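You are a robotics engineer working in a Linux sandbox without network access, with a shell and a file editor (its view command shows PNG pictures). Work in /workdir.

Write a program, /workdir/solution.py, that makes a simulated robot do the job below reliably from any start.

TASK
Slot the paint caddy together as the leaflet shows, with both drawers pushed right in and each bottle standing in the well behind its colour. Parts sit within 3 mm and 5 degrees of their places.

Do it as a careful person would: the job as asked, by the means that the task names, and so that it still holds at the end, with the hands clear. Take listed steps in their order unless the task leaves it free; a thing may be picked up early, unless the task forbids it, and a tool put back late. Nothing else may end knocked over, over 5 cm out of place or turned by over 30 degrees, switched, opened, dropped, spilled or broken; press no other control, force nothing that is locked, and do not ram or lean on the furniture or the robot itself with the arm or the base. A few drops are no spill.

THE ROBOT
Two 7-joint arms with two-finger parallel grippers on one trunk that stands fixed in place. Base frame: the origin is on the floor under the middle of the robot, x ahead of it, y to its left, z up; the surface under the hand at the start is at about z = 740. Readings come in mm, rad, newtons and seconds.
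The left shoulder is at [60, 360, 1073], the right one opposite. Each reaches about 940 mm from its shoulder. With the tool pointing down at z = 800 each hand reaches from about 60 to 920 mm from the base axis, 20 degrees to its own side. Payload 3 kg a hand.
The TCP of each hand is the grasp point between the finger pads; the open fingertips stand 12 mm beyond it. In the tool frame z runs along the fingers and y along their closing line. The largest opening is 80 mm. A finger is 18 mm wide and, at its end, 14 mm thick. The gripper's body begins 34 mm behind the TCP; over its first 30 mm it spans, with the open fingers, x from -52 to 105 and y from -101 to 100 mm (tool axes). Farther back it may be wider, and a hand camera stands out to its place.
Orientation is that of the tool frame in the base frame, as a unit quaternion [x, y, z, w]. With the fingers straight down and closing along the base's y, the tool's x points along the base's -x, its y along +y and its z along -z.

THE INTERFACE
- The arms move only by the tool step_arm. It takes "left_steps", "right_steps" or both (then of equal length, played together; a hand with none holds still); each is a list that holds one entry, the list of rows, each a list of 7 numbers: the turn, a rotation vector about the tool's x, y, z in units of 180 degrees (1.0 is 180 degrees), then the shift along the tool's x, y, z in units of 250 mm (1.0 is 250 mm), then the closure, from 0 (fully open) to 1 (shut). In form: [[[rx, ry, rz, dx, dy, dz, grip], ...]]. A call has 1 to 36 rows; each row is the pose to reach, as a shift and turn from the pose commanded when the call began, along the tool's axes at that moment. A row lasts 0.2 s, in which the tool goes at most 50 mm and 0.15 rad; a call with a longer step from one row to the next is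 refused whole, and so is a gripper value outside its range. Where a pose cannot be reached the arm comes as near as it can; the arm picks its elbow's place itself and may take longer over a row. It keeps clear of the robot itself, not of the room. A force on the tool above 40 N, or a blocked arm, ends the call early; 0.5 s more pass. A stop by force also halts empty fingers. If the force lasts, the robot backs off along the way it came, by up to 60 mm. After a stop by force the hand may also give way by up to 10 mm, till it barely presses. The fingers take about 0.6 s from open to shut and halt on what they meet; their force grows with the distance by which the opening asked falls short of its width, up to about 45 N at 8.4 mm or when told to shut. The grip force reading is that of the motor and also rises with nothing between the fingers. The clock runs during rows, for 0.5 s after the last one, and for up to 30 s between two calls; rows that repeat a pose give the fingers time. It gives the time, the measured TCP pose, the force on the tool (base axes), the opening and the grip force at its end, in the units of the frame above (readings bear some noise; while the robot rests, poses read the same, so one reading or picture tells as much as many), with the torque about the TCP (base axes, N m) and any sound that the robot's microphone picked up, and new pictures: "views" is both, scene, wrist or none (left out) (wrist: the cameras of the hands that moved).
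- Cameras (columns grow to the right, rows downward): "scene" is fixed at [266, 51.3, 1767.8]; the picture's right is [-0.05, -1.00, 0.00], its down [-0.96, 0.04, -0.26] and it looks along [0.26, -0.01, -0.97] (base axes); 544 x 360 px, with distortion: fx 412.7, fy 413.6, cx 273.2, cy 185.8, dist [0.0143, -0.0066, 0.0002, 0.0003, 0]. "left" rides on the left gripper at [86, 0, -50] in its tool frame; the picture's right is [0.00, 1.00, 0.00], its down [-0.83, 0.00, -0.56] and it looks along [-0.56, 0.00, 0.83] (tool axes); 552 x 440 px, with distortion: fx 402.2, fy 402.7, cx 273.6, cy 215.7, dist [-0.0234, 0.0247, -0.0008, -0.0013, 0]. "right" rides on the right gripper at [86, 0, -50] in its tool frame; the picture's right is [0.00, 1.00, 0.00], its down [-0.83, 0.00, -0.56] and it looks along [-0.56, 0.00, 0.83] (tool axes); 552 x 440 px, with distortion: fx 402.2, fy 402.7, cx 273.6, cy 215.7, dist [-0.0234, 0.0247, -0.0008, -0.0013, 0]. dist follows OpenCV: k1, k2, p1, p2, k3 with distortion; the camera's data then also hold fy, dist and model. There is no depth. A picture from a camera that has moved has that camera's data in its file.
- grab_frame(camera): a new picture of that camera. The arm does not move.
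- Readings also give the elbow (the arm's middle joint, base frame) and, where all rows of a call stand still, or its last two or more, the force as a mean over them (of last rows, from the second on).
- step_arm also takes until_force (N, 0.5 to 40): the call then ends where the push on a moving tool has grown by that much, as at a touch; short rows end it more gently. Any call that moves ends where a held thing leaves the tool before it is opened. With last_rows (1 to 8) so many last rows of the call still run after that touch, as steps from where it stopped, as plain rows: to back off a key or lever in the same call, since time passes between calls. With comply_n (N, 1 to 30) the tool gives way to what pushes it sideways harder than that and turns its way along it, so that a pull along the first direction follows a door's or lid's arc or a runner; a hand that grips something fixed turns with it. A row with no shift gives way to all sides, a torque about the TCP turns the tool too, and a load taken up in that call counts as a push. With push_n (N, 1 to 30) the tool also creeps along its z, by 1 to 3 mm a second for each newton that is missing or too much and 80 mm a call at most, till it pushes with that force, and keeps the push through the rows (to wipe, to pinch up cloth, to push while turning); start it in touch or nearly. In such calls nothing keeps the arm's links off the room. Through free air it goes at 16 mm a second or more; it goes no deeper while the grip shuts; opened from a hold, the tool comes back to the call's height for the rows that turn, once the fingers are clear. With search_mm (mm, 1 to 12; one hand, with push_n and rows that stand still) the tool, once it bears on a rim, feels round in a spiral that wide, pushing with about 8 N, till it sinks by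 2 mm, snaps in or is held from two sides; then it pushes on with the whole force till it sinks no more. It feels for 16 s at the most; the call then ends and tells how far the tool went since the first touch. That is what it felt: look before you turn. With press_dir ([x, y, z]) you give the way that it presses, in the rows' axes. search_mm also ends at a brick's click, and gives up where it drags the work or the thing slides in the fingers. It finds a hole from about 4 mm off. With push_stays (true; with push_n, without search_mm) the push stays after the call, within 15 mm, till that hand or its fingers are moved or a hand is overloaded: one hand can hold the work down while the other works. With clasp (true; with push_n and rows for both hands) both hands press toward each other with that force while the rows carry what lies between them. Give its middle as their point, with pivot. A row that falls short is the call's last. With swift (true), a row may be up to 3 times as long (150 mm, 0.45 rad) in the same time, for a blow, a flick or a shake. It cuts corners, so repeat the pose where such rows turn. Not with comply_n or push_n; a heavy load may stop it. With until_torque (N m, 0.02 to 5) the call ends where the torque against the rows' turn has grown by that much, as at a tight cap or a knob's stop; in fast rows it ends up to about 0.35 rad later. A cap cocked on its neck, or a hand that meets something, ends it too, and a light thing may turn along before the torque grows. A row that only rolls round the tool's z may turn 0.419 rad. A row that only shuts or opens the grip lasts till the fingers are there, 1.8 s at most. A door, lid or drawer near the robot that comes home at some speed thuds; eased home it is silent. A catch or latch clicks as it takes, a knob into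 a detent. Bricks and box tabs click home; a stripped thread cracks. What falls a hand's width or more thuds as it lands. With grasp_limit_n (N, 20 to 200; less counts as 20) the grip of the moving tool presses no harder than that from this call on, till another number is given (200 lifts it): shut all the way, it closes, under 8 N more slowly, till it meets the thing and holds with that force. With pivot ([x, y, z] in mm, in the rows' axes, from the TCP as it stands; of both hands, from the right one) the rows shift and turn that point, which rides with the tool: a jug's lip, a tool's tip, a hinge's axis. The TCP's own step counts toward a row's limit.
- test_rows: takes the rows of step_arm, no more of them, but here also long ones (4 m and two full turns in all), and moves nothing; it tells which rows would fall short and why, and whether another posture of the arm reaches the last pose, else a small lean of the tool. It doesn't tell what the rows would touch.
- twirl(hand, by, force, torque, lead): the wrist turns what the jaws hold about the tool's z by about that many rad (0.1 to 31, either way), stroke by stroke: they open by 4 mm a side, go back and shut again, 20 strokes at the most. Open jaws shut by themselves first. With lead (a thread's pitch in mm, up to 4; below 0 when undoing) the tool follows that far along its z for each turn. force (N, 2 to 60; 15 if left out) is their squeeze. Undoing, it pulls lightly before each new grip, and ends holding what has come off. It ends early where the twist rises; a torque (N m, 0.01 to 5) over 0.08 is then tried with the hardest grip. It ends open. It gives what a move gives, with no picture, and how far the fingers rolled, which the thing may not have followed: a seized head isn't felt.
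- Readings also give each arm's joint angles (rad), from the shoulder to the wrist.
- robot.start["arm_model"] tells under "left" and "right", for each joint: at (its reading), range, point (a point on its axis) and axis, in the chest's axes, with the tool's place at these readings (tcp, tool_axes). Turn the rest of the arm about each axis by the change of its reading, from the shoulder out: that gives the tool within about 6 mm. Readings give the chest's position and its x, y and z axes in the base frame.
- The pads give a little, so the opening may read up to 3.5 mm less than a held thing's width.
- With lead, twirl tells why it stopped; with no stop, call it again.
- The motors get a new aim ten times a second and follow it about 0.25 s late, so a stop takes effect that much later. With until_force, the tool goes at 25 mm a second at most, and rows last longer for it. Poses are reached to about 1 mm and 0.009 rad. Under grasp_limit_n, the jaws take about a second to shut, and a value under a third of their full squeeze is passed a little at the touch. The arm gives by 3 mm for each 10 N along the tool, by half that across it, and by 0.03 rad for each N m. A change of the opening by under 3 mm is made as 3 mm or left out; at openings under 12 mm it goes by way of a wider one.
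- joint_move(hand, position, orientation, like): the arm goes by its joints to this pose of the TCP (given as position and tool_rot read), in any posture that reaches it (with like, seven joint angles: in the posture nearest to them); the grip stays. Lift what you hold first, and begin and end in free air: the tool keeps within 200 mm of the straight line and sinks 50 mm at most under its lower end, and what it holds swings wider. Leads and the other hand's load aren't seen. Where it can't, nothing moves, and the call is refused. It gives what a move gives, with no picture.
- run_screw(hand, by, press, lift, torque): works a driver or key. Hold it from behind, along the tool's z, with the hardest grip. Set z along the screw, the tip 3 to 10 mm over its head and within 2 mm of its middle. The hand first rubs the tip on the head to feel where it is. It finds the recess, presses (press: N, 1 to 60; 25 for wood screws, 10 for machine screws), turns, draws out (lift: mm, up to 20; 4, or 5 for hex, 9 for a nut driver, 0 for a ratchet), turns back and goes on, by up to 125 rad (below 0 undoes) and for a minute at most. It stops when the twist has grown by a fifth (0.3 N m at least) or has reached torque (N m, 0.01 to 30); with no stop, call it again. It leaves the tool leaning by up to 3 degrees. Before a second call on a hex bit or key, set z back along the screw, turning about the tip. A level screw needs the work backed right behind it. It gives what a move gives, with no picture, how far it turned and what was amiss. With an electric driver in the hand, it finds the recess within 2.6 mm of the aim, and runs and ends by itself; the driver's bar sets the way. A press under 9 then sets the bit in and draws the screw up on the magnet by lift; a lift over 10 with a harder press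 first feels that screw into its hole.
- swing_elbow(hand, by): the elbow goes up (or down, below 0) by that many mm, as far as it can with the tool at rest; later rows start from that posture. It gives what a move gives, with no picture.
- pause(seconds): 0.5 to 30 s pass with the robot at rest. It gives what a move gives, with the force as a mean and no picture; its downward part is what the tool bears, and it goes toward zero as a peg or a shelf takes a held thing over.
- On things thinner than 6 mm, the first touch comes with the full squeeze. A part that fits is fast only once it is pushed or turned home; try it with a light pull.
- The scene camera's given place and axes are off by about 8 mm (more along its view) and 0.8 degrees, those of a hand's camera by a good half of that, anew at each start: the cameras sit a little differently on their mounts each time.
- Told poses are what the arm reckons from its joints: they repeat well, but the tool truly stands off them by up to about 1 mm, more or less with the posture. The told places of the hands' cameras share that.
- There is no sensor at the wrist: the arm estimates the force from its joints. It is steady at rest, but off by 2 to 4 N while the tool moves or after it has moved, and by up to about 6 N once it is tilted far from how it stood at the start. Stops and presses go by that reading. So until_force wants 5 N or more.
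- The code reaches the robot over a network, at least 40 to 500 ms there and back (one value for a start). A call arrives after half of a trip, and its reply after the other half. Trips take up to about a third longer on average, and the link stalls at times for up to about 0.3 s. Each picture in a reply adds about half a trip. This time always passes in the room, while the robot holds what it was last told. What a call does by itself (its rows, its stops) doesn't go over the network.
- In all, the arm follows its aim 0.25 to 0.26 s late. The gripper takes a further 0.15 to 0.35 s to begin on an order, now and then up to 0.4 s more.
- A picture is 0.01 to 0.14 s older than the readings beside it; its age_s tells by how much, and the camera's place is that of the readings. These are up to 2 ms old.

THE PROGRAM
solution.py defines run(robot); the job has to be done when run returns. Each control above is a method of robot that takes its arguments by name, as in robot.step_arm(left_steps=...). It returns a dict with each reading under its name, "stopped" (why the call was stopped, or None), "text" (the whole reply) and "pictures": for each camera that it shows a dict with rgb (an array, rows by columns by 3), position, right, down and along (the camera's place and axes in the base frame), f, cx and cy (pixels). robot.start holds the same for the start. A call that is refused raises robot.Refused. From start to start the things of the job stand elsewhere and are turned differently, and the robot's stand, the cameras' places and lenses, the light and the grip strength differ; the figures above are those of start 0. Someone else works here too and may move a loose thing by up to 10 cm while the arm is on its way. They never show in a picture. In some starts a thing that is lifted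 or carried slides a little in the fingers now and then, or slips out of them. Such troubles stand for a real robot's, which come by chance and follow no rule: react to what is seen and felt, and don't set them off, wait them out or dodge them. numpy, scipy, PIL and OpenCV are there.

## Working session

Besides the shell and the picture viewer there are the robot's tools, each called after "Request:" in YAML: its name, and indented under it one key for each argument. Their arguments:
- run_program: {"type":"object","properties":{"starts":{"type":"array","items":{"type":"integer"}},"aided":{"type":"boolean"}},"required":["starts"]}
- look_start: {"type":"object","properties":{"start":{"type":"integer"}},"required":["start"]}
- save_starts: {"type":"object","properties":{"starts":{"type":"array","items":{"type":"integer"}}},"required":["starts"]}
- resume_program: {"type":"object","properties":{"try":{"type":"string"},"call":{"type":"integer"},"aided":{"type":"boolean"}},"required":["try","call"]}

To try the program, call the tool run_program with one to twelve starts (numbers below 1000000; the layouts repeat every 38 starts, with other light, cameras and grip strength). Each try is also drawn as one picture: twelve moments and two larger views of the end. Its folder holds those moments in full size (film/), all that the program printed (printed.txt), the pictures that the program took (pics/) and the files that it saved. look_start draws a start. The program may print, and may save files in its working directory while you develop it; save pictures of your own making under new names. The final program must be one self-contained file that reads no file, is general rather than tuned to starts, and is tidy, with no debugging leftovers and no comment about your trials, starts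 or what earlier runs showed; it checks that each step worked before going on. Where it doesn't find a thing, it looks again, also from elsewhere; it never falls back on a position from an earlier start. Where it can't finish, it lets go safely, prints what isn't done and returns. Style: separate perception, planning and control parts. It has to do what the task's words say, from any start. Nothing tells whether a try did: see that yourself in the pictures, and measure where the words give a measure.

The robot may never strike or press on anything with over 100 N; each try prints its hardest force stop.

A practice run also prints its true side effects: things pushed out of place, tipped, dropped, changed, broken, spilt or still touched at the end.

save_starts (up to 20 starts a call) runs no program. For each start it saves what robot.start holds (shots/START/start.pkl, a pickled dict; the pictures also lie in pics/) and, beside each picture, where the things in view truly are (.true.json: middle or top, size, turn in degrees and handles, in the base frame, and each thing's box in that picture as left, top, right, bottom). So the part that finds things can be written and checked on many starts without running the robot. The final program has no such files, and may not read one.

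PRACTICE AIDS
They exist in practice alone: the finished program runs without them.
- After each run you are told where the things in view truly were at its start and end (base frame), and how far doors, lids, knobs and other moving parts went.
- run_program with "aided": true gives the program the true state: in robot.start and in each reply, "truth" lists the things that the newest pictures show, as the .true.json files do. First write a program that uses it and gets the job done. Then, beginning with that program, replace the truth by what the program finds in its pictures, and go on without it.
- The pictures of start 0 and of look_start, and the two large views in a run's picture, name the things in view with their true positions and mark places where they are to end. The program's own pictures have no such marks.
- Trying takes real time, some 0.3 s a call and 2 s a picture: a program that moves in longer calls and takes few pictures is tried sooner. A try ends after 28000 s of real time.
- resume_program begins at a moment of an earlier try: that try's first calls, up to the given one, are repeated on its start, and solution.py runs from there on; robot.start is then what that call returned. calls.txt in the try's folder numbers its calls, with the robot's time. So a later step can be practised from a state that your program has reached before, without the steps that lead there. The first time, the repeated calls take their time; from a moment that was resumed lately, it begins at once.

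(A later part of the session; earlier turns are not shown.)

View /workdir/runs/042_start104/film.png

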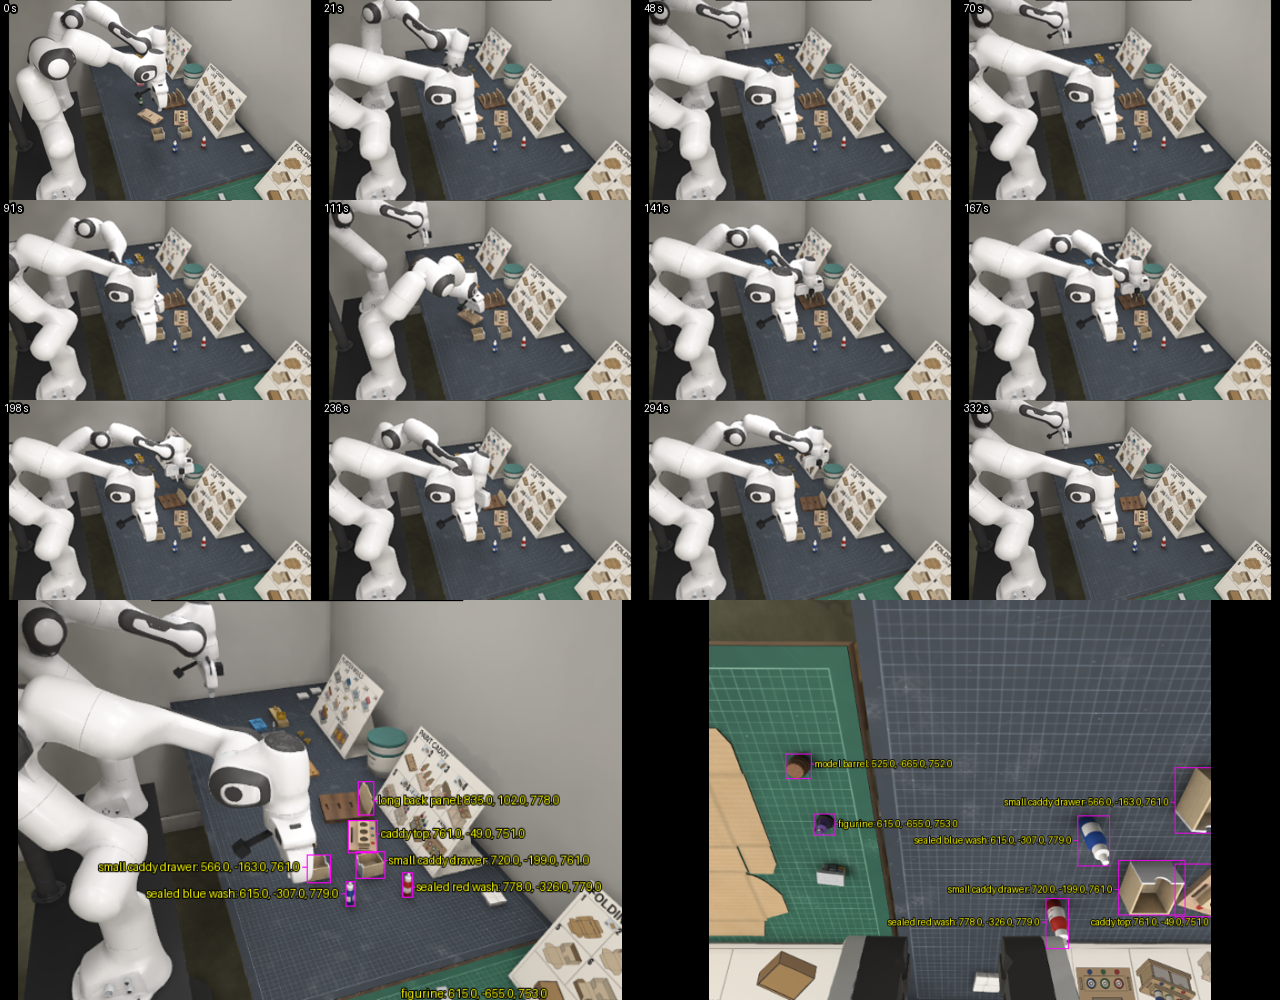

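```bash
cd /workdir && python dev/ov.py 042_start104 122 124 126 146; sed -n 1,146p src/f_plan.py
```

```text
# ======================================================================================
# Planning
# ======================================================================================

DOWN = turn(Y * np.pi)
CAMERA_AXIS = unit((-0.56, 0, 0.83))
OPEN = 80.0
FAST, STEADY, GENTLE = (45.0, 0.14), (25.0, 0.1), (10.0, 0.05)  # mm and rad per row
TRAVEL_LEVEL = TABLE + 90
BLOCKED = 6.0  # the cost of having to move a loose part out of the way


def tool_pose(point, yaw, pitch=0.0):
    """Fingers down with the camera facing yaw; with pitch they lean the way that it faces."""
    return shift(*point) @ turn(Z * yaw) @ turn(-Y * pitch) @ DOWN


def view_pose(point, distance, yaw, pitch):
    """The tool's pose at which its camera looks at a point from this far."""
    axes = tool_pose((0, 0, 0), yaw, pitch)
    return shift(*(point - carry(axes, CAMERA_PLACE + distance * CAMERA_AXIS))) @ axes


def swing_and_yaw(pose):
    """A tool's attitude as a lean from the vertical (a rotation vector) and a turn about the vertical."""
    swing = unit(np.cross(-Z, pose[:3, 2])) * np.arccos(np.clip(-pose[2, 2], -1, 1))
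    return swing, yaw_of(turn(-swing) @ pose @ DOWN)


def hand_boxes(opening):
    body = [box(46, 204, (-66, -34)), box(66, 204, (-100, -66)), box((-52, -23), 36, (-78, -42))]
    camera = [box((72, 108), 32, (-78, -44)), box((23, 100), 32, (-110, -70))]
    wrist = [box(96, 96, (-155, -100)), box(260, 260, (-290, -155))]
    return np.concatenate([finger_boxes(opening), body, camera, wrist])


def separation(poses, boxes, things):
    """For each pose and thing, how far at least the boxes at that pose stay from the thing."""
    middles, halves = boxes.mean(1), (boxes[:, 1] - boxes[:, 0]) / 2
    result = np.zeros((len(poses), len(things)))
    for k, thing in enumerate(things):
        theirs, relative = thing.shape.boxes, inv(thing.pose) @ poses
        own = relative[:, :3, :3].swapaxes(1, 2)
        # Gaps are measured across the faces of both, and across the thing's upright edges.
        ways = np.hstack([own, np.broadcast_to(np.eye(3), own.shape), unit(np.cross(own + 1e-6 * X, Z))]).swapaxes(1, 2)
        apart = ((middles @ own + relative[:, None, :3, 3]) @ ways)[:, :, None] - (theirs.mean(1) @ ways)[:, None]
        extents = (halves @ np.abs(own @ ways))[:, :, None] + ((theirs[:, 1] - theirs[:, 0]) / 2 @ np.abs(ways))[:, None]
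        result[:, k] = (np.abs(apart) - extents).max(3).min((1, 2))
    return result


def marker(pose, boxes):
    """A stand-in obstacle, for the other hand or for room that has to stay free."""
    return Thing("marker", Shape("marker", boxes), pose)


def raised(pose, boxes, level=TRAVEL_LEVEL):
    return shift(z=max(0.0, level - lowest(pose, boxes))) @ pose


def backed_off(tool, distance):
    """The tool's pose, drawn back as nearly upward as the plane of its pads allows."""
    across = tool[:3, 1]
    return shift(*distance * unit(Z - across[2] * across)) @ tool


class Reach:
    """What one arm can reach, worked out from its build with the elbow up."""

    def __init__(self, model, chest):
        points = np.array(model["point"])
        wrist = (points[5] - model["tcp"]) @ np.transpose(model["tool_axes"])
        self.shoulder = carry(chest, points[1])
        self.side = np.sign(self.shoulder[1])
        self.upper, self.lower = np.linalg.norm(points[[3, 5]] - points[[1, 3]], axis=1)
        self.crank = np.arccos(abs(unit(points[5] - points[3]) @ model["axis"][4]))
        self.offset, self.length = np.hypot(*wrist[:2]), -wrist[2]
        rolls = np.array(model["range"][6]) * -np.dot(model["axis"][6], model["tool_axes"][2])
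        self.roll_middle, self.roll_span = rolls.mean(), np.ptp(rolls) / 2

    def azimuth(self, point):
        return np.arctan2(point[1] - self.shoulder[1], point[0] - self.shoulder[0])

    def posture(self, poses):
        """For each pose: the arm's stretch (1 is straight), and the wrist's roll from mid-range, height and backward bend."""
        axis = poses[:, :3, 2]
        flange = poses[:, :3, 3] - self.length * axis - self.shoulder
        forearm = ahead = unit(flange * (1, 1, 0))
        for _ in range(3):
            # The wrist's centre lies off the tool's axis, back along the forearm; "ahead" decides where they align.
            guide = forearm + 0.25 * ahead
            back = unit(axis * (guide * axis).sum(1, keepdims=True) - guide)
            wrist = flange + self.offset * back
            span, outward = np.linalg.norm(wrist, axis=1, keepdims=True), unit(wrist)
            cosine = (span ** 2 + self.lower ** 2 - self.upper ** 2) / (2 * span * self.lower)
            dip = np.arccos(np.clip(cosine, -1, 1)) + self.crank
            forearm = np.cos(dip) * outward + np.sin(dip) * unit(outward * outward[:, 2:] - Z)
        roll = np.arctan2((back * poses[:, :3, 1]).sum(1), (back * poses[:, :3, 0]).sum(1))
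        lean = np.linalg.norm(axis[:, :2], axis=1)
        bend = lean * (axis * unit(ahead - forearm * (forearm * ahead).sum(1, keepdims=True))).sum(1)
        # A wrist that is bent backward may hang below the tool's axis.
        height = self.shoulder[2] + np.where(bend > 0.04, flange[:, 2] - self.offset * lean, wrist[:, 2])
        return span[:, 0] / (self.upper + self.lower), wrap(roll - self.roll_middle), height, bend

    def strain(self, poses):
        """A cost for each pose: 0 where it is easy to reach, infinite where it is out of reach."""
        stretch, roll, height, bend = self.posture(poses)
        across = -self.side * poses[:, 1, 3]
        shares = np.array([(stretch - 0.9) / 0.096, (0.52 - stretch) / 0.14, (across - 100) / 160,
                           (np.abs(roll) - self.roll_span + rad(40)) / rad(33), (TABLE + 150 - height) / 48, (bend - 0.05) / 0.15])
        return np.where(shares.max(0) > 1, np.inf, 2 * (np.maximum(shares, 0) ** 3).sum(0))

    def drawn_in(self, pose, by):
        return shift(*by * unit((self.shoulder - pose[:3, 3]) * (1, 1, 0))) @ pose

    def within(self, pose):
        """The pose, drawn in toward the shoulder as far as it takes for the arm to be long enough."""
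        poses = np.array([self.drawn_in(pose, by) for by in range(0, 60, 3)])
        return poses[np.argmax(self.posture(poses)[0] < 0.997)]

    def line(self, start, end, pace=FAST):
        """Poses along the straight way to the end, turning the way that the wrist can."""
        (swing, yaw), (end_swing, end_yaw) = swing_and_yaw(start), swing_and_yaw(end)
        rolls = self.posture(np.array([start, end]))[1]
        likely = self.azimuth(end[:3, 3]) - self.azimuth(start[:3, 3]) + rolls[1] - rolls[0]
        spin, way = likely + wrap(end_yaw - yaw - likely), (end - start)[:3, 3]
        count = int(max(np.linalg.norm(way) / pace[0], (abs(spin) + np.linalg.norm(end_swing - swing)) / pace[1])) + 1
        return [shift(*start[:3, 3] + s * way) @ turn(swing + s * (end_swing - swing)) @ tool_pose((0, 0, 0), yaw + s * spin)
                for s in np.arange(1, count + 1) / count]


def plan_travel(reach, start, end, boxes, obstacles):
    """Waypoints from start to end: up, across above all that stands on the table, and down."""
    options = []
    for rise, inward in sorted(itertools.product((0, 25, 50, 85, 130, 200), (0, 80, 160)), key=sum):
        a, b = (raised(pose, boxes, TRAVEL_LEVEL + rise) for pose in (start, end))
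        way = [a, reach.drawn_in(a, inward), reach.drawn_in(b, inward), b] if inward else [a, b]
        poses = np.array([a] + [p for leg in zip(way, way[1:]) for p in reach.line(*leg, (15, 0.1))])
        room = np.minimum(separation(poses, boxes, obstacles).min(1, initial=99), lowest(poses, boxes) - TRAVEL_LEVEL + 25)
        unreachable = np.isinf(reach.strain(poses[1:])).mean()
        options.append((min(room.min(), 15) - 30 * unreachable, way + [end]))
        if options[-1][0] >= 15:
            break
    return max(options, key=lambda option: option[0])[1]
```

```bash
cd /workdir && sed -n 180,569p src/f_plan.py
```

```text
LEANS = (0, -15, 15, -30, 30, -42, 42)
# Long parts are held off their middle toward the camera, which then sees past their end.
FITTING_GRASPS = {
    SHORT_PANEL: leaning_grasps((0, 0, 14), 0, 6, 24, LEANS),
    BACK_PANEL: leaning_grasps((-26, 0, 14), 0, 6, 24, LEANS[:5]) + leaning_grasps((-42, 0, 14), 0, 6, 24, LEANS[:4], 0.3),
    TOP: [g for side, x in itertools.product((1, -1), (19, 40)) for g in leaning_grasps(
        (-side * x, WELL_Y, 22), (1 - side) * np.pi / 2, 36, 56, (0, -15, 15, -30), (x - 19) / 50)],
    DRAWER: [Grasp(tool_pose((0, -21, 36), -np.pi / 2, rad(-15)), 58, 76)],
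    BOTTLE: leaning_grasps((0, 0, 49), 0, 24, 48, (0, -15, 15)) + leaning_grasps((0, 0, 49), 0, 24, 48, (-30, 30), 1.0),
}
MOVING_GRASPS = {
    SHORT_PANEL: FITTING_GRASPS[SHORT_PANEL],
    BACK_PANEL: [g for x in (-26, -42) for g in leaning_grasps((x, 0, 14), 0, 6, 24, LEANS, -(26 + x) / 50)],
    TOP: [g for x, yaw in itertools.product((-45, -19, 19, 45), (0, np.pi)) for g in leaning_grasps(
        (x, WELL_Y, 22), yaw, 36, 56, LEANS, abs(x) / 50)],
    DRAWER: [g for yaw, width in ((-90, 58), (90, 58), (0, 66), (180, 66)) for g in leaning_grasps(
        (0, 0, 40), rad(yaw), width, min(width + 18, OPEN), LEANS, (width - 58) / 16)],
    BOTTLE: leaning_grasps((0, 0, 49), 0, 24, 48, LEANS) + [
        g for yaw in rad((0, 5, 10)) for g in leaning_grasps((0, 0, 46), yaw, 24, 40, (-52, -60), 1.0)],
}
RESCUE_GRASPS = {
    SHORT_PANEL: [g for z, across, width in ((0, X, 66), (12, X, 66), (0, Z, 60))
                  for g in lying_grasps((0, 3, z), Y, across, width, (4.4, 7, 12))] + lying_grasps((33, 0, 0), X, Y, 6, (18,)),
    BACK_PANEL: [g for x, width in ((0, 60), (28, 60), (56, 44))
                 for g in lying_grasps((x, 3, 0), Y, Z, width, (4.4, 7, 12))] + lying_grasps((69, 0, 0), X, Y, 6, (18,)),
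    DRAWER: [g for up, across in itertools.product((X, -X, Y, -Y, -Z), (X, Y, Z)) if not up @ across
             for g in lying_grasps(21 * Z + up * (29, 33, 21), up, across, across @ (58, 66, 42), (16,))],
    BOTTLE: [g for z in (18, 10) for g in lying_grasps((12, 0, z), X, Y, 24, (21.5, 18))],
}


def alike(poses, shape):
    """For each pose of a part, all those in which it looks the same."""
    return np.array(poses)[:, None] @ shape.symmetry


def crowding(world, poses, boxes, obstacles):
    """A cost for how close the boxes come to things at each pose, and which loose parts are in their way."""
    apart = separation(poses, boxes, obstacles)
    loose = np.array([world.is_loose(thing) for thing in obstacles])
    blocked = apart < np.where(loose, 5, 1)
    costs = np.where(blocked, np.where(loose, BLOCKED, np.inf), 0.6 * np.clip(1 - apart / 15, 0, 1) ** 2).sum(1)
    return costs, blocked


def blockers(world, poses, boxes, obstacles):
    return [thing for thing, hit in zip(obstacles, crowding(world, poses, boxes, obstacles)[1].any(0)) if hit]


def hand_costs(arm, world, poses, opening, obstacles):
    """The cost of bringing the open hand down to each of the poses (in an array of any shape)."""
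    flat, boxes = poses.reshape(-1, 4, 4), hand_boxes(opening)
    costs = np.maximum(arm.reach.strain(flat), arm.reach.strain(shift(z=80) @ flat))
    costs[lowest(flat, boxes) < TABLE + 1.5] = np.inf
    possible = np.isfinite(costs)
    if possible.any():
        costs[possible] += crowding(world, flat[possible], boxes, obstacles)[0]
    return costs.reshape(poses.shape[:-2])


def pick_costs(arms, world, thing, poses, grasps, obstacles):
    """For each pose of a part, the cost of the best way to take it there."""
    poses = alike(poses, thing.shape)
    return np.min([hand_costs(arm, world, poses @ grasp.pose, grasp.opening, obstacles).min(1) + grasp.cost
                   for arm, grasp in itertools.product(arms, grasps)], axis=0)


@dataclass
class Transfer:
    """How a part gets from one place to another. Its pose at each end is the one of its alike poses that suits.

    If the other hand takes it over at the goal, that is the onward transfer.
    """
    cost: float
    arm: object = None
    grasp: Grasp = None
    source: np.ndarray = None
    goal: np.ndarray = None
    onward: object = None

    def legs(self):
        return [self] if self.onward is None else [self, self.onward]


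def plan_transfers(arms, world, thing, sources, goals, grasps, goal_costs=0.0):
    """For each source, the cheapest way to carry the thing from there to one of the goals."""
    sources, goals, obstacles = alike(sources, thing.shape), alike(goals, thing.shape), world.obstacles(thing)
    best = [Transfer(np.inf)] * len(sources)
    for arm, grasp in itertools.product(arms, grasps) if len(goals) else ():
        picks = hand_costs(arm, world, sources @ grasp.pose, grasp.opening, obstacles) + grasp.cost
        if (picks.min(1) < [transfer.cost for transfer in best]).any():
            places = hand_costs(arm, world, goals @ grasp.pose, grasp.opening, obstacles) + np.reshape(goal_costs, (-1, 1))
            index = np.unravel_index(places.argmin(), places.shape)
            for k, costs in enumerate(picks + places[index]):
                if costs.min() < best[k].cost:
                    best[k] = Transfer(costs.min(), arm, grasp, sources[k, costs.argmin()], goals[index])
    return best


# The room that the caddy takes up, and that the hand needs before it to put the drawers in.
WORK_SPACE = np.array([box(190, (-50, 60), (0, 100)), box(210, (-135, -40), (0, 100)),
                       box(290, (-175, -40), (50, 100)), box(340, (-110, 145), (92, 130))])


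def at_site(world, boxes):
    """A marker at the caddy's site, as a list that is empty till the site is chosen."""
    return [] if world.site is None else [marker(world.site, boxes)]


def free_spots(world, thing, keep_out, count=40):
    """Roomy places on the mat near a part, in several turns each, and a cost for each."""
    points = FLOOR_PLAN[::5, ::5].reshape(-1, 3)
    points = points[(np.abs(points[:, 1]) < 380) & (points[:, 0] > 330)]
    radius = np.linalg.norm(thing.shape.corners[:, :2], axis=1).max()
    poses, column = np.array([shift(*point) for point in points]), np.array([box(1, 1, (0, 60))])
    obstacles = [*world.obstacles(thing), *keep_out, *at_site(world, WORK_SPACE)]
    room = np.minimum(separation(poses, column, obstacles).min(1), world.room(points) - 20) - radius
    costs = np.linalg.norm(points - thing.pose[:3, 3], axis=1) / 200 + 3 * np.clip(1 - room / 70, 0, 1) ** 2
    order = [k for k in costs.argsort() if room[k] > 12]
    chosen = order[:count // 2] + order[count // 2::6][:count // 2]
    turns = spins(1 if thing.shape is BOTTLE else 12)
    return (poses[chosen][:, None] @ turns).reshape(-1, 4, 4), np.repeat(costs[chosen], len(turns))


def resting_places(arms, world, thing, keep_out=()):
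    """Where a part can wait for its turn, and a cost for each: a panel in the holder, any other on the mat."""
    if thing.shape.kind == "panel":
        slots = world.holder.pose @ np.reshape(world.empty_places(thing, world.holder), (-1, 4, 4))
        return slots, crowding(world, slots, thing.shape.boxes, world.obstacles(thing, world.holder))[0]
    spots, costs = free_spots(world, thing, keep_out)
    obstacles = world.obstacles(thing) + at_site(world, CADDY.boxes)
    return spots, costs + np.minimum(pick_costs(arms, world, thing, spots, FITTING_GRASPS[thing.shape][:1], obstacles), 4)


def plan_parking(arms, world, thing, keep_out=(), goals=None):
    """How to set a loose part down elsewhere: out of the way, or where it can be taken on to one of the goals."""
    spots, costs = resting_places(arms, world, thing, keep_out)
    if goals is not None:
        costs = costs + [onward.cost for onward in plan_transfers(arms, world, thing, spots, goals, FITTING_GRASPS[thing.shape])]
    return plan_transfers(arms, world, thing, [thing.pose], spots, MOVING_GRASPS[thing.shape], costs)[0]


def is_hemmed_in(arms, world, thing):
    """Whether the finished caddy would keep the hands from a part that they can take now."""
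    now, later = (pick_costs(arms, world, thing, [thing.pose], MOVING_GRASPS[thing.shape], world.obstacles(thing) + extra)[0]
                  for extra in ([], at_site(world, CADDY.boxes)))
    return later > now + 3


def best_goal(arm, world, thing, grasp, goals, goal_costs):
    """The goal that is cheapest for a part held in this way, and its cost."""
    goals = alike(goals, thing.shape)
    if not goals.size:
        return None, np.inf
    costs = hand_costs(arm, world, goals @ grasp.pose, grasp.opening, world.obstacles(thing))
    costs += np.reshape(goal_costs, (len(goals), -1))
    return goals.reshape(-1, 4, 4)[costs.argmin()], costs.min()


def plan_laying_down(arm, world):
    """A pose for the held part just above a free spot, in whatever way it hangs from fingers that point down."""
    spots, costs = free_spots(world, arm.held, ())
    tools = (spots[:, None] @ spins(4) @ DOWN @ shift(*-arm.held.local[:3, 3])).reshape(-1, 4, 4)
    tools[:, 2, 3] += TABLE + 2 - lowest(tools, arm.boxes())
    costs = np.repeat(costs, 4) + hand_costs(arm, world, tools, arm.grasp.opening, world.obstacles())
    return (tools[costs.argmin()] if len(costs) else arm.pose) @ arm.held.local


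STAND_OFF = 160.0
MEETINGS = np.array(list(itertools.product((430, 500, 570), rad((0, -25, 25)), rad((0, -20, -40)), rad((0, -15, 15)))))
MEETING_POSES = np.array([shift(x, 0, TABLE + 260) @ turn(Z * yaw) @ turn(Y * pitch) @ turn(X * roll)
                          for x, yaw, pitch, roll in MEETINGS])


def plan_meeting(giver, taker, given, taken):
    """Where a part goes from one hand to the other, given both tools' poses in its frame, and the cost."""
    down, across = unit(given[:3, 2] + taken[:3, 2]), taker.reach.side * unit(given[:3, 2] - taken[:3, 2])
    poses = MEETING_POSES @ inv(make_pose((given + taken)[:3, 3] / 2, np.c_[np.cross(down, across), across, -down]))
    costs = 0.5 * np.abs(MEETINGS[:, 1:]).sum(1)
    for arm, tool in ((giver, given), (taker, taken)):
        costs = costs + np.maximum(arm.reach.strain(poses @ tool), arm.reach.strain(poses @ tool @ shift(z=-STAND_OFF)))
        costs[lowest(poses @ tool, hand_boxes(OPEN)) < TABLE + 170] = np.inf
    return poses[costs.argmin()], costs.min()


def rescue_picks(arm, world, thing, count=16):
    """The cheapest ways for a hand to pick up a part as it lies."""
    sources, obstacles, picks = alike([thing.pose], thing.shape)[0], world.obstacles(thing), []
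    for grasp in RESCUE_GRASPS.get(thing.shape, []):
        for source in sources[(sources @ grasp.pose)[:, 2, 2] < -0.6]:
            way = np.array([backed_off(source @ grasp.pose, distance) for distance in (0, 15, 30)])
            cost = hand_costs(arm, world, way, grasp.opening, obstacles).max() + grasp.cost + abs(way[0, 2, 1])
            picks.append(Transfer(cost, arm, grasp, source))
    return sorted((pick for pick in picks if np.isfinite(pick.cost)), key=lambda pick: pick.cost)[:count]


def plan_rescue(arms, world, thing):
    """How a fallen part is stood up again: by one hand if it can, or else by handing it to the other."""
    goals, goal_costs = resting_places(arms, world, thing)
    grasps, symmetry = MOVING_GRASPS[thing.shape], thing.shape.symmetry
    best = plan_transfers(arms, world, thing, [thing.pose], goals, grasps, goal_costs)[0]
    for giver, taker in (arms, arms[::-1]):
        places = [(grasp, *best_goal(taker, world, thing, grasp, goals, goal_costs)) for grasp in grasps]
        for pick, (grasp, goal, place_cost) in itertools.product(rescue_picks(giver, world, thing), places):
            cost, giving = 2 + pick.cost + place_cost + grasp.cost, [marker(pick.grasp.pose, hand_boxes(pick.grasp.opening))]
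            for flip in symmetry[np.abs(symmetry[:, :3, :3] @ grasp.pose[:3, 2] @ pick.grasp.pose[:3, 2] + 0.2) < 0.35]:
                way = np.array([flip @ grasp.pose @ shift(z=-distance) for distance in (0, 25, 50)])
                if cost < best.cost and (room := separation(way, hand_boxes(grasp.opening), giving).min()) > 4:
                    meeting, strain = plan_meeting(giver, taker, pick.grasp.pose, way[0])
                    if (total := cost + strain + 5 / room) < best.cost:
                        onward = Transfer(place_cost, taker, grasp, meeting @ flip, goal)
                        best = Transfer(total, giver, pick.grasp, pick.source, meeting, onward)
    return best


@dataclass
class Drag:
    """How a part that cannot be taken where it lies is pushed along the table with the fingertips."""
    cost: float
    arm: object = None
    opening: float = 0.0
    start: np.ndarray = None
    way: np.ndarray = None


HOOK_GAP = 5.0


def hooks(thing):
    """Ways to set the fingertips behind a face or an edge: the push's direction, the opening and the tool's poses."""
    level_axis = thing.pose[:3, np.abs(thing.pose[2, :3]).argmin()]
    frames = turn(Z * np.arctan2(level_axis[1], level_axis[0])) @ spins(8)
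    sides = [(frame, 4) for frame in frames[::2]] + [(frame, 2) for frame in frames[1::2] if thing.fallen]
    for points, (frame, count) in itertools.product(carry(thing.pose, thing.shape.corners).reshape(-1, 8, 3), sides):
        points = carry(inv(frame), points)
        face = points[points[:, 0].argsort()[:count]]
        levels = [z for z in (TABLE + 1.6, TABLE + BASE_HEIGHT + 1.6, face[:, 2].min() + 2) if z < face[:, 2].mean()]
        for yaws, opening in (((0, 180), np.clip(np.ptp(face[:, 1]) - 40, 0, 70)), ((-90, 90), 0.0)):
            tips, poses = corners(finger_boxes(opening)[::3]), []
            for z, yaw, lean in itertools.product(levels, rad(yaws), rad((0, -14, 14, -28, 28, -40, 40))):
                tool = tool_pose((0, 0, 0), yaw, lean)
                x = face[:, 0].min() - HOOK_GAP - carry(tool, tips)[:, 0].max()
                poses.append(frame @ shift(x, face[:, 1].mean(), z - carry(tool, tips)[:, 2].min()) @ tool)
            if poses:
                yield frame[:3, 0], opening, np.array(poses)


def plan_drag(arms, world, thing, onward):
    """The push after which the next step is cheapest; onward gives that step's cost as things then stand."""
    before, obstacles, options = thing.pose, world.obstacles(*thing.family()), []
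    loose = np.array([world.is_loose(other) for other in obstacles])
    for (direction, opening, starts), arm in itertools.product(hooks(thing), arms):
        costs = hand_costs(arm, world, starts, opening, obstacles) + 2 * np.arccos(np.clip(-starts[:, 2, 2], -1, 1))
        costs[separation(starts, hand_boxes(opening), thing.family()).min(1) < 1.5] = np.inf
        for distance in (20, 35, 55, 75, 100):
            ends = shift(*(distance + HOOK_GAP) * direction) @ starts
            costs = np.maximum(costs, hand_costs(arm, world, ends, opening, obstacles))
            swept = np.array([shift(*share * distance * direction) @ before for share in np.linspace(0, 1, 5)])
            apart = separation(swept, thing.shape.boxes, obstacles)
            struck = (apart < np.minimum(3, apart[0] - 1.5)).any(0)
            room, room_before = (world.room(carry(pose, thing.shape.corners)).min() for pose in swept[[-1, 0]])
            if np.isinf(costs.min()) or (struck & ~loose).any() or room < min(12, room_before + 1):
                break
            cost = distance / 100 + costs.min() + BLOCKED * struck.sum()
            options.append(Drag(cost, arm, opening, starts[costs.argmin()], distance * direction))
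    best, judged = Drag(np.inf), set()
    for drag in sorted(options, key=lambda option: option.cost):
        if drag.cost < best.cost and tuple(drag.way.round()) not in judged:
            judged.add(tuple(drag.way.round()))
            thing.pose = shift(*drag.way) @ before
            drag.cost += onward()
            best = min(best, drag, key=lambda option: option.cost)
    thing.pose = before
    return best


def remoteness(arms, thing):
    """How far a part is from the nearer shoulder."""
    return min(np.linalg.norm(thing.pose[:2, 3] - arm.reach.shoulder[:2]) for arm in arms)


def is_near(thing, others, distance):
    return separation(thing.pose[None], thing.shape.boxes, others).min() < distance


def rescue_cost(arms, world, fallen, pushed):
    """The cost of standing up a fallen part after a push; where there is no way yet, a high one that falls with the room."""
    costs = []
    for thing in [pushed] if pushed in fallen else fallen:
        room = np.minimum(separation(thing.pose[None], thing.shape.boxes, world.obstacles(thing)), 80)
        costs.append(min(plan_rescue(arms, world, thing).cost, 30 + 10 * ((1 - room / 80) ** 2).sum()))
    return min(costs) + 2 * (pushed not in fallen)


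PUSH_LEAN = rad(-28)


def pushing_pose(x, y):
    """In the caddy's frame: shut fingers lean in under the top, with their leading edge at x, y."""
    return tool_pose((x, y, BASE_HEIGHT + 14), -np.pi / 2, PUSH_LEAN) @ shift(-9, 0, -12)


DRAWER_OUT, DRAWER_LET_GO = shift(0, -78, 1), shift(0, -30, 1)


def drawer_way(side, height):
    """From a drawer's place: its poses as it goes in, one corner first, which leaves more room for error."""
    return np.array([shift(side * x, y, height) @ turn(Z * side * rad(yaw)) @ shift(-side * 29, -33)
                     for x, y, yaw in ((26.5, -45, 7), (26.5, -30.5, 7), (30.3, -30.5, 7), (30.5, -29, 0), (29, -24, 0))])


def base_sites(arms, world):
    """Poses for the base, its present one first, and how badly each suits the building for reach and room."""
    sites = np.array([world.base.pose] + [flat_pose(x, y, rad(yaw)) for x, y, yaw in itertools.product(
        range(380, 721, 20), range(-160, 161, 20), range(-135, -44, 15))])
    outline = np.c_[rectangle(170, 175, 0, -35), np.zeros(4)]
    outline = np.vstack([outline, (outline + np.roll(outline, 1, 0)) / 2, outline.mean(0)])
    room = world.room(outline @ sites[:, :3, :3].swapaxes(1, 2) + sites[:, None, :3, 3]).min(1)
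    costs = np.where(room > 10, np.clip(1 - room / 40, 0, 1), np.inf)
    keys = [pushing_pose(x, -60) for x in DRAWER_X] + [tool_pose((0, 0, 100), np.pi / 2)]
    strains = np.array([[arm.reach.strain(sites @ key) for key in keys] for arm in arms])
    costs += np.minimum(strains, 4).sum((0, 1)) + np.where(np.isinf(strains).all(0).any(0), np.inf, 0)
    return sites, costs + crowding(world, sites, WORK_SPACE, world.obstacles(*world.base.family()))[0]


def holder_sites(arms, world):
    """Poses for the holder, its present one and some a little off its own place, and how hard its panels are to reach there."""
    holder = world.holder
    offsets = [distance * spin[:3, 0] - world.holder_shift for distance in (18, 34) for spin in spins(12)]
    sites = np.array([shift(*offset) @ holder.pose for offset in (0 * X, *offsets)])
    costs = [pick_costs(arms, world, panel, sites @ panel.local, FITTING_GRASPS[panel.shape], [world.leaflet])
             for panel in holder.children]
    return sites, np.maximum(np.max(costs, axis=0) - 1, 0)


def slide_paths(start, sites, count):
    """Ways to each site: it turns either way round, and before, while or after it shifts."""
    even = np.linspace(0, 1, count)
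    early, late = np.minimum(2 * even, 1), np.maximum(2 * even - 1, 0)
    short = wrap(np.arctan2(sites[:, 1, 0], sites[:, 0, 0]) - yaw_of(start))
    paths = np.tile(np.eye(4), (len(sites), 6, count, 1, 1))
    timings = ((even, even), (early, late), (late, early))
    for k, (spin, (shifting, turning)) in enumerate(itertools.product((short, short - np.sign(short) * 2 * np.pi), timings)):
        yaws = yaw_of(start) + spin[:, None] * turning
        paths[:, k, :, :3, :3] = Rotation.from_rotvec(yaws.reshape(-1, 1) * Z).as_matrix().reshape(-1, count, 3, 3)
        paths[:, k, :, :3, 3] = start[:3, 3] + ((sites - start)[:, None, :3, 3] * (1, 1, 0)) * shifting[:, None]
    return paths


@dataclass
class Slide:
    """How the base or the holder is slid along the table by a panel that stands in it."""
    cost: float
    arm: object = None
    grasp: Grasp = None
    path: np.ndarray = None


def plan_slide(arms, world, handle, sites, costs):
    """The best of the sites and the way there; no arm is named if the first one, the present, does well enough."""
    carrier, count = handle.parent, 25
    obstacles, best = world.obstacles(*carrier.family()), Slide(costs[0] - 1)
    costs = costs + np.linalg.norm((sites - carrier.pose)[:, :2, 3], axis=1) / 400
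    chosen = costs.argsort()[:150]
    paths = slide_paths(carrier.pose, sites[chosen], count)
    apart = separation(paths.reshape(-1, 4, 4), carrier.shape.boxes, obstacles).reshape(-1, count, len(obstacles))
    loose = np.array([world.is_loose(thing) for thing in obstacles])
    grazed = (apart < np.minimum(12, apart[:, :1] - 1)).any(1)
    turned = np.abs(wrap(np.diff(np.arctan2(paths[..., 1, 0], paths[..., 0, 0])))).sum(-1)
    totals = (costs[chosen, None] + 0.2 * turned).ravel() + np.where(grazed, np.where(loose, BLOCKED, np.inf), 0).sum(1)
    totals[world.room(paths[..., :3, 3]).min(-1).ravel() < min(90, world.room(carrier.pose[:3, 3]) - 10)] = np.inf
    grasps = [Grasp(spin @ g.pose, g.width, g.opening, g.cost) for g in MOVING_GRASPS[handle.shape] for spin in spins(2)]
    others = [thing for thing in carrier.family() if thing is not handle]
    grasps = [g for g in grasps if separation((handle.pose @ g.pose)[None], hand_boxes(g.opening), others).min() > 1]
    for k, arm, grasp in itertools.product(totals.argsort()[:200], arms, grasps):
        if totals[k] + grasp.cost < best.cost:
            path = paths.reshape(-1, count, 4, 4)[k]
            hands = hand_costs(arm, world, path @ handle.local @ grasp.pose, grasp.opening, obstacles)
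            best = min(best, Slide(totals[k] + grasp.cost + hands.max(), arm, grasp, path), key=lambda slide: slide.cost)
    return best


def misfit(thing, target):
    """How far the corners of a part are from those of its target, across the way that it goes in."""
    errors = carry(inv(target) @ thing.pose, thing.shape.corners) - thing.shape.corners
    return np.abs(errors[:, [0, 2] if thing.shape is DRAWER else [0, 1]]).max()
```

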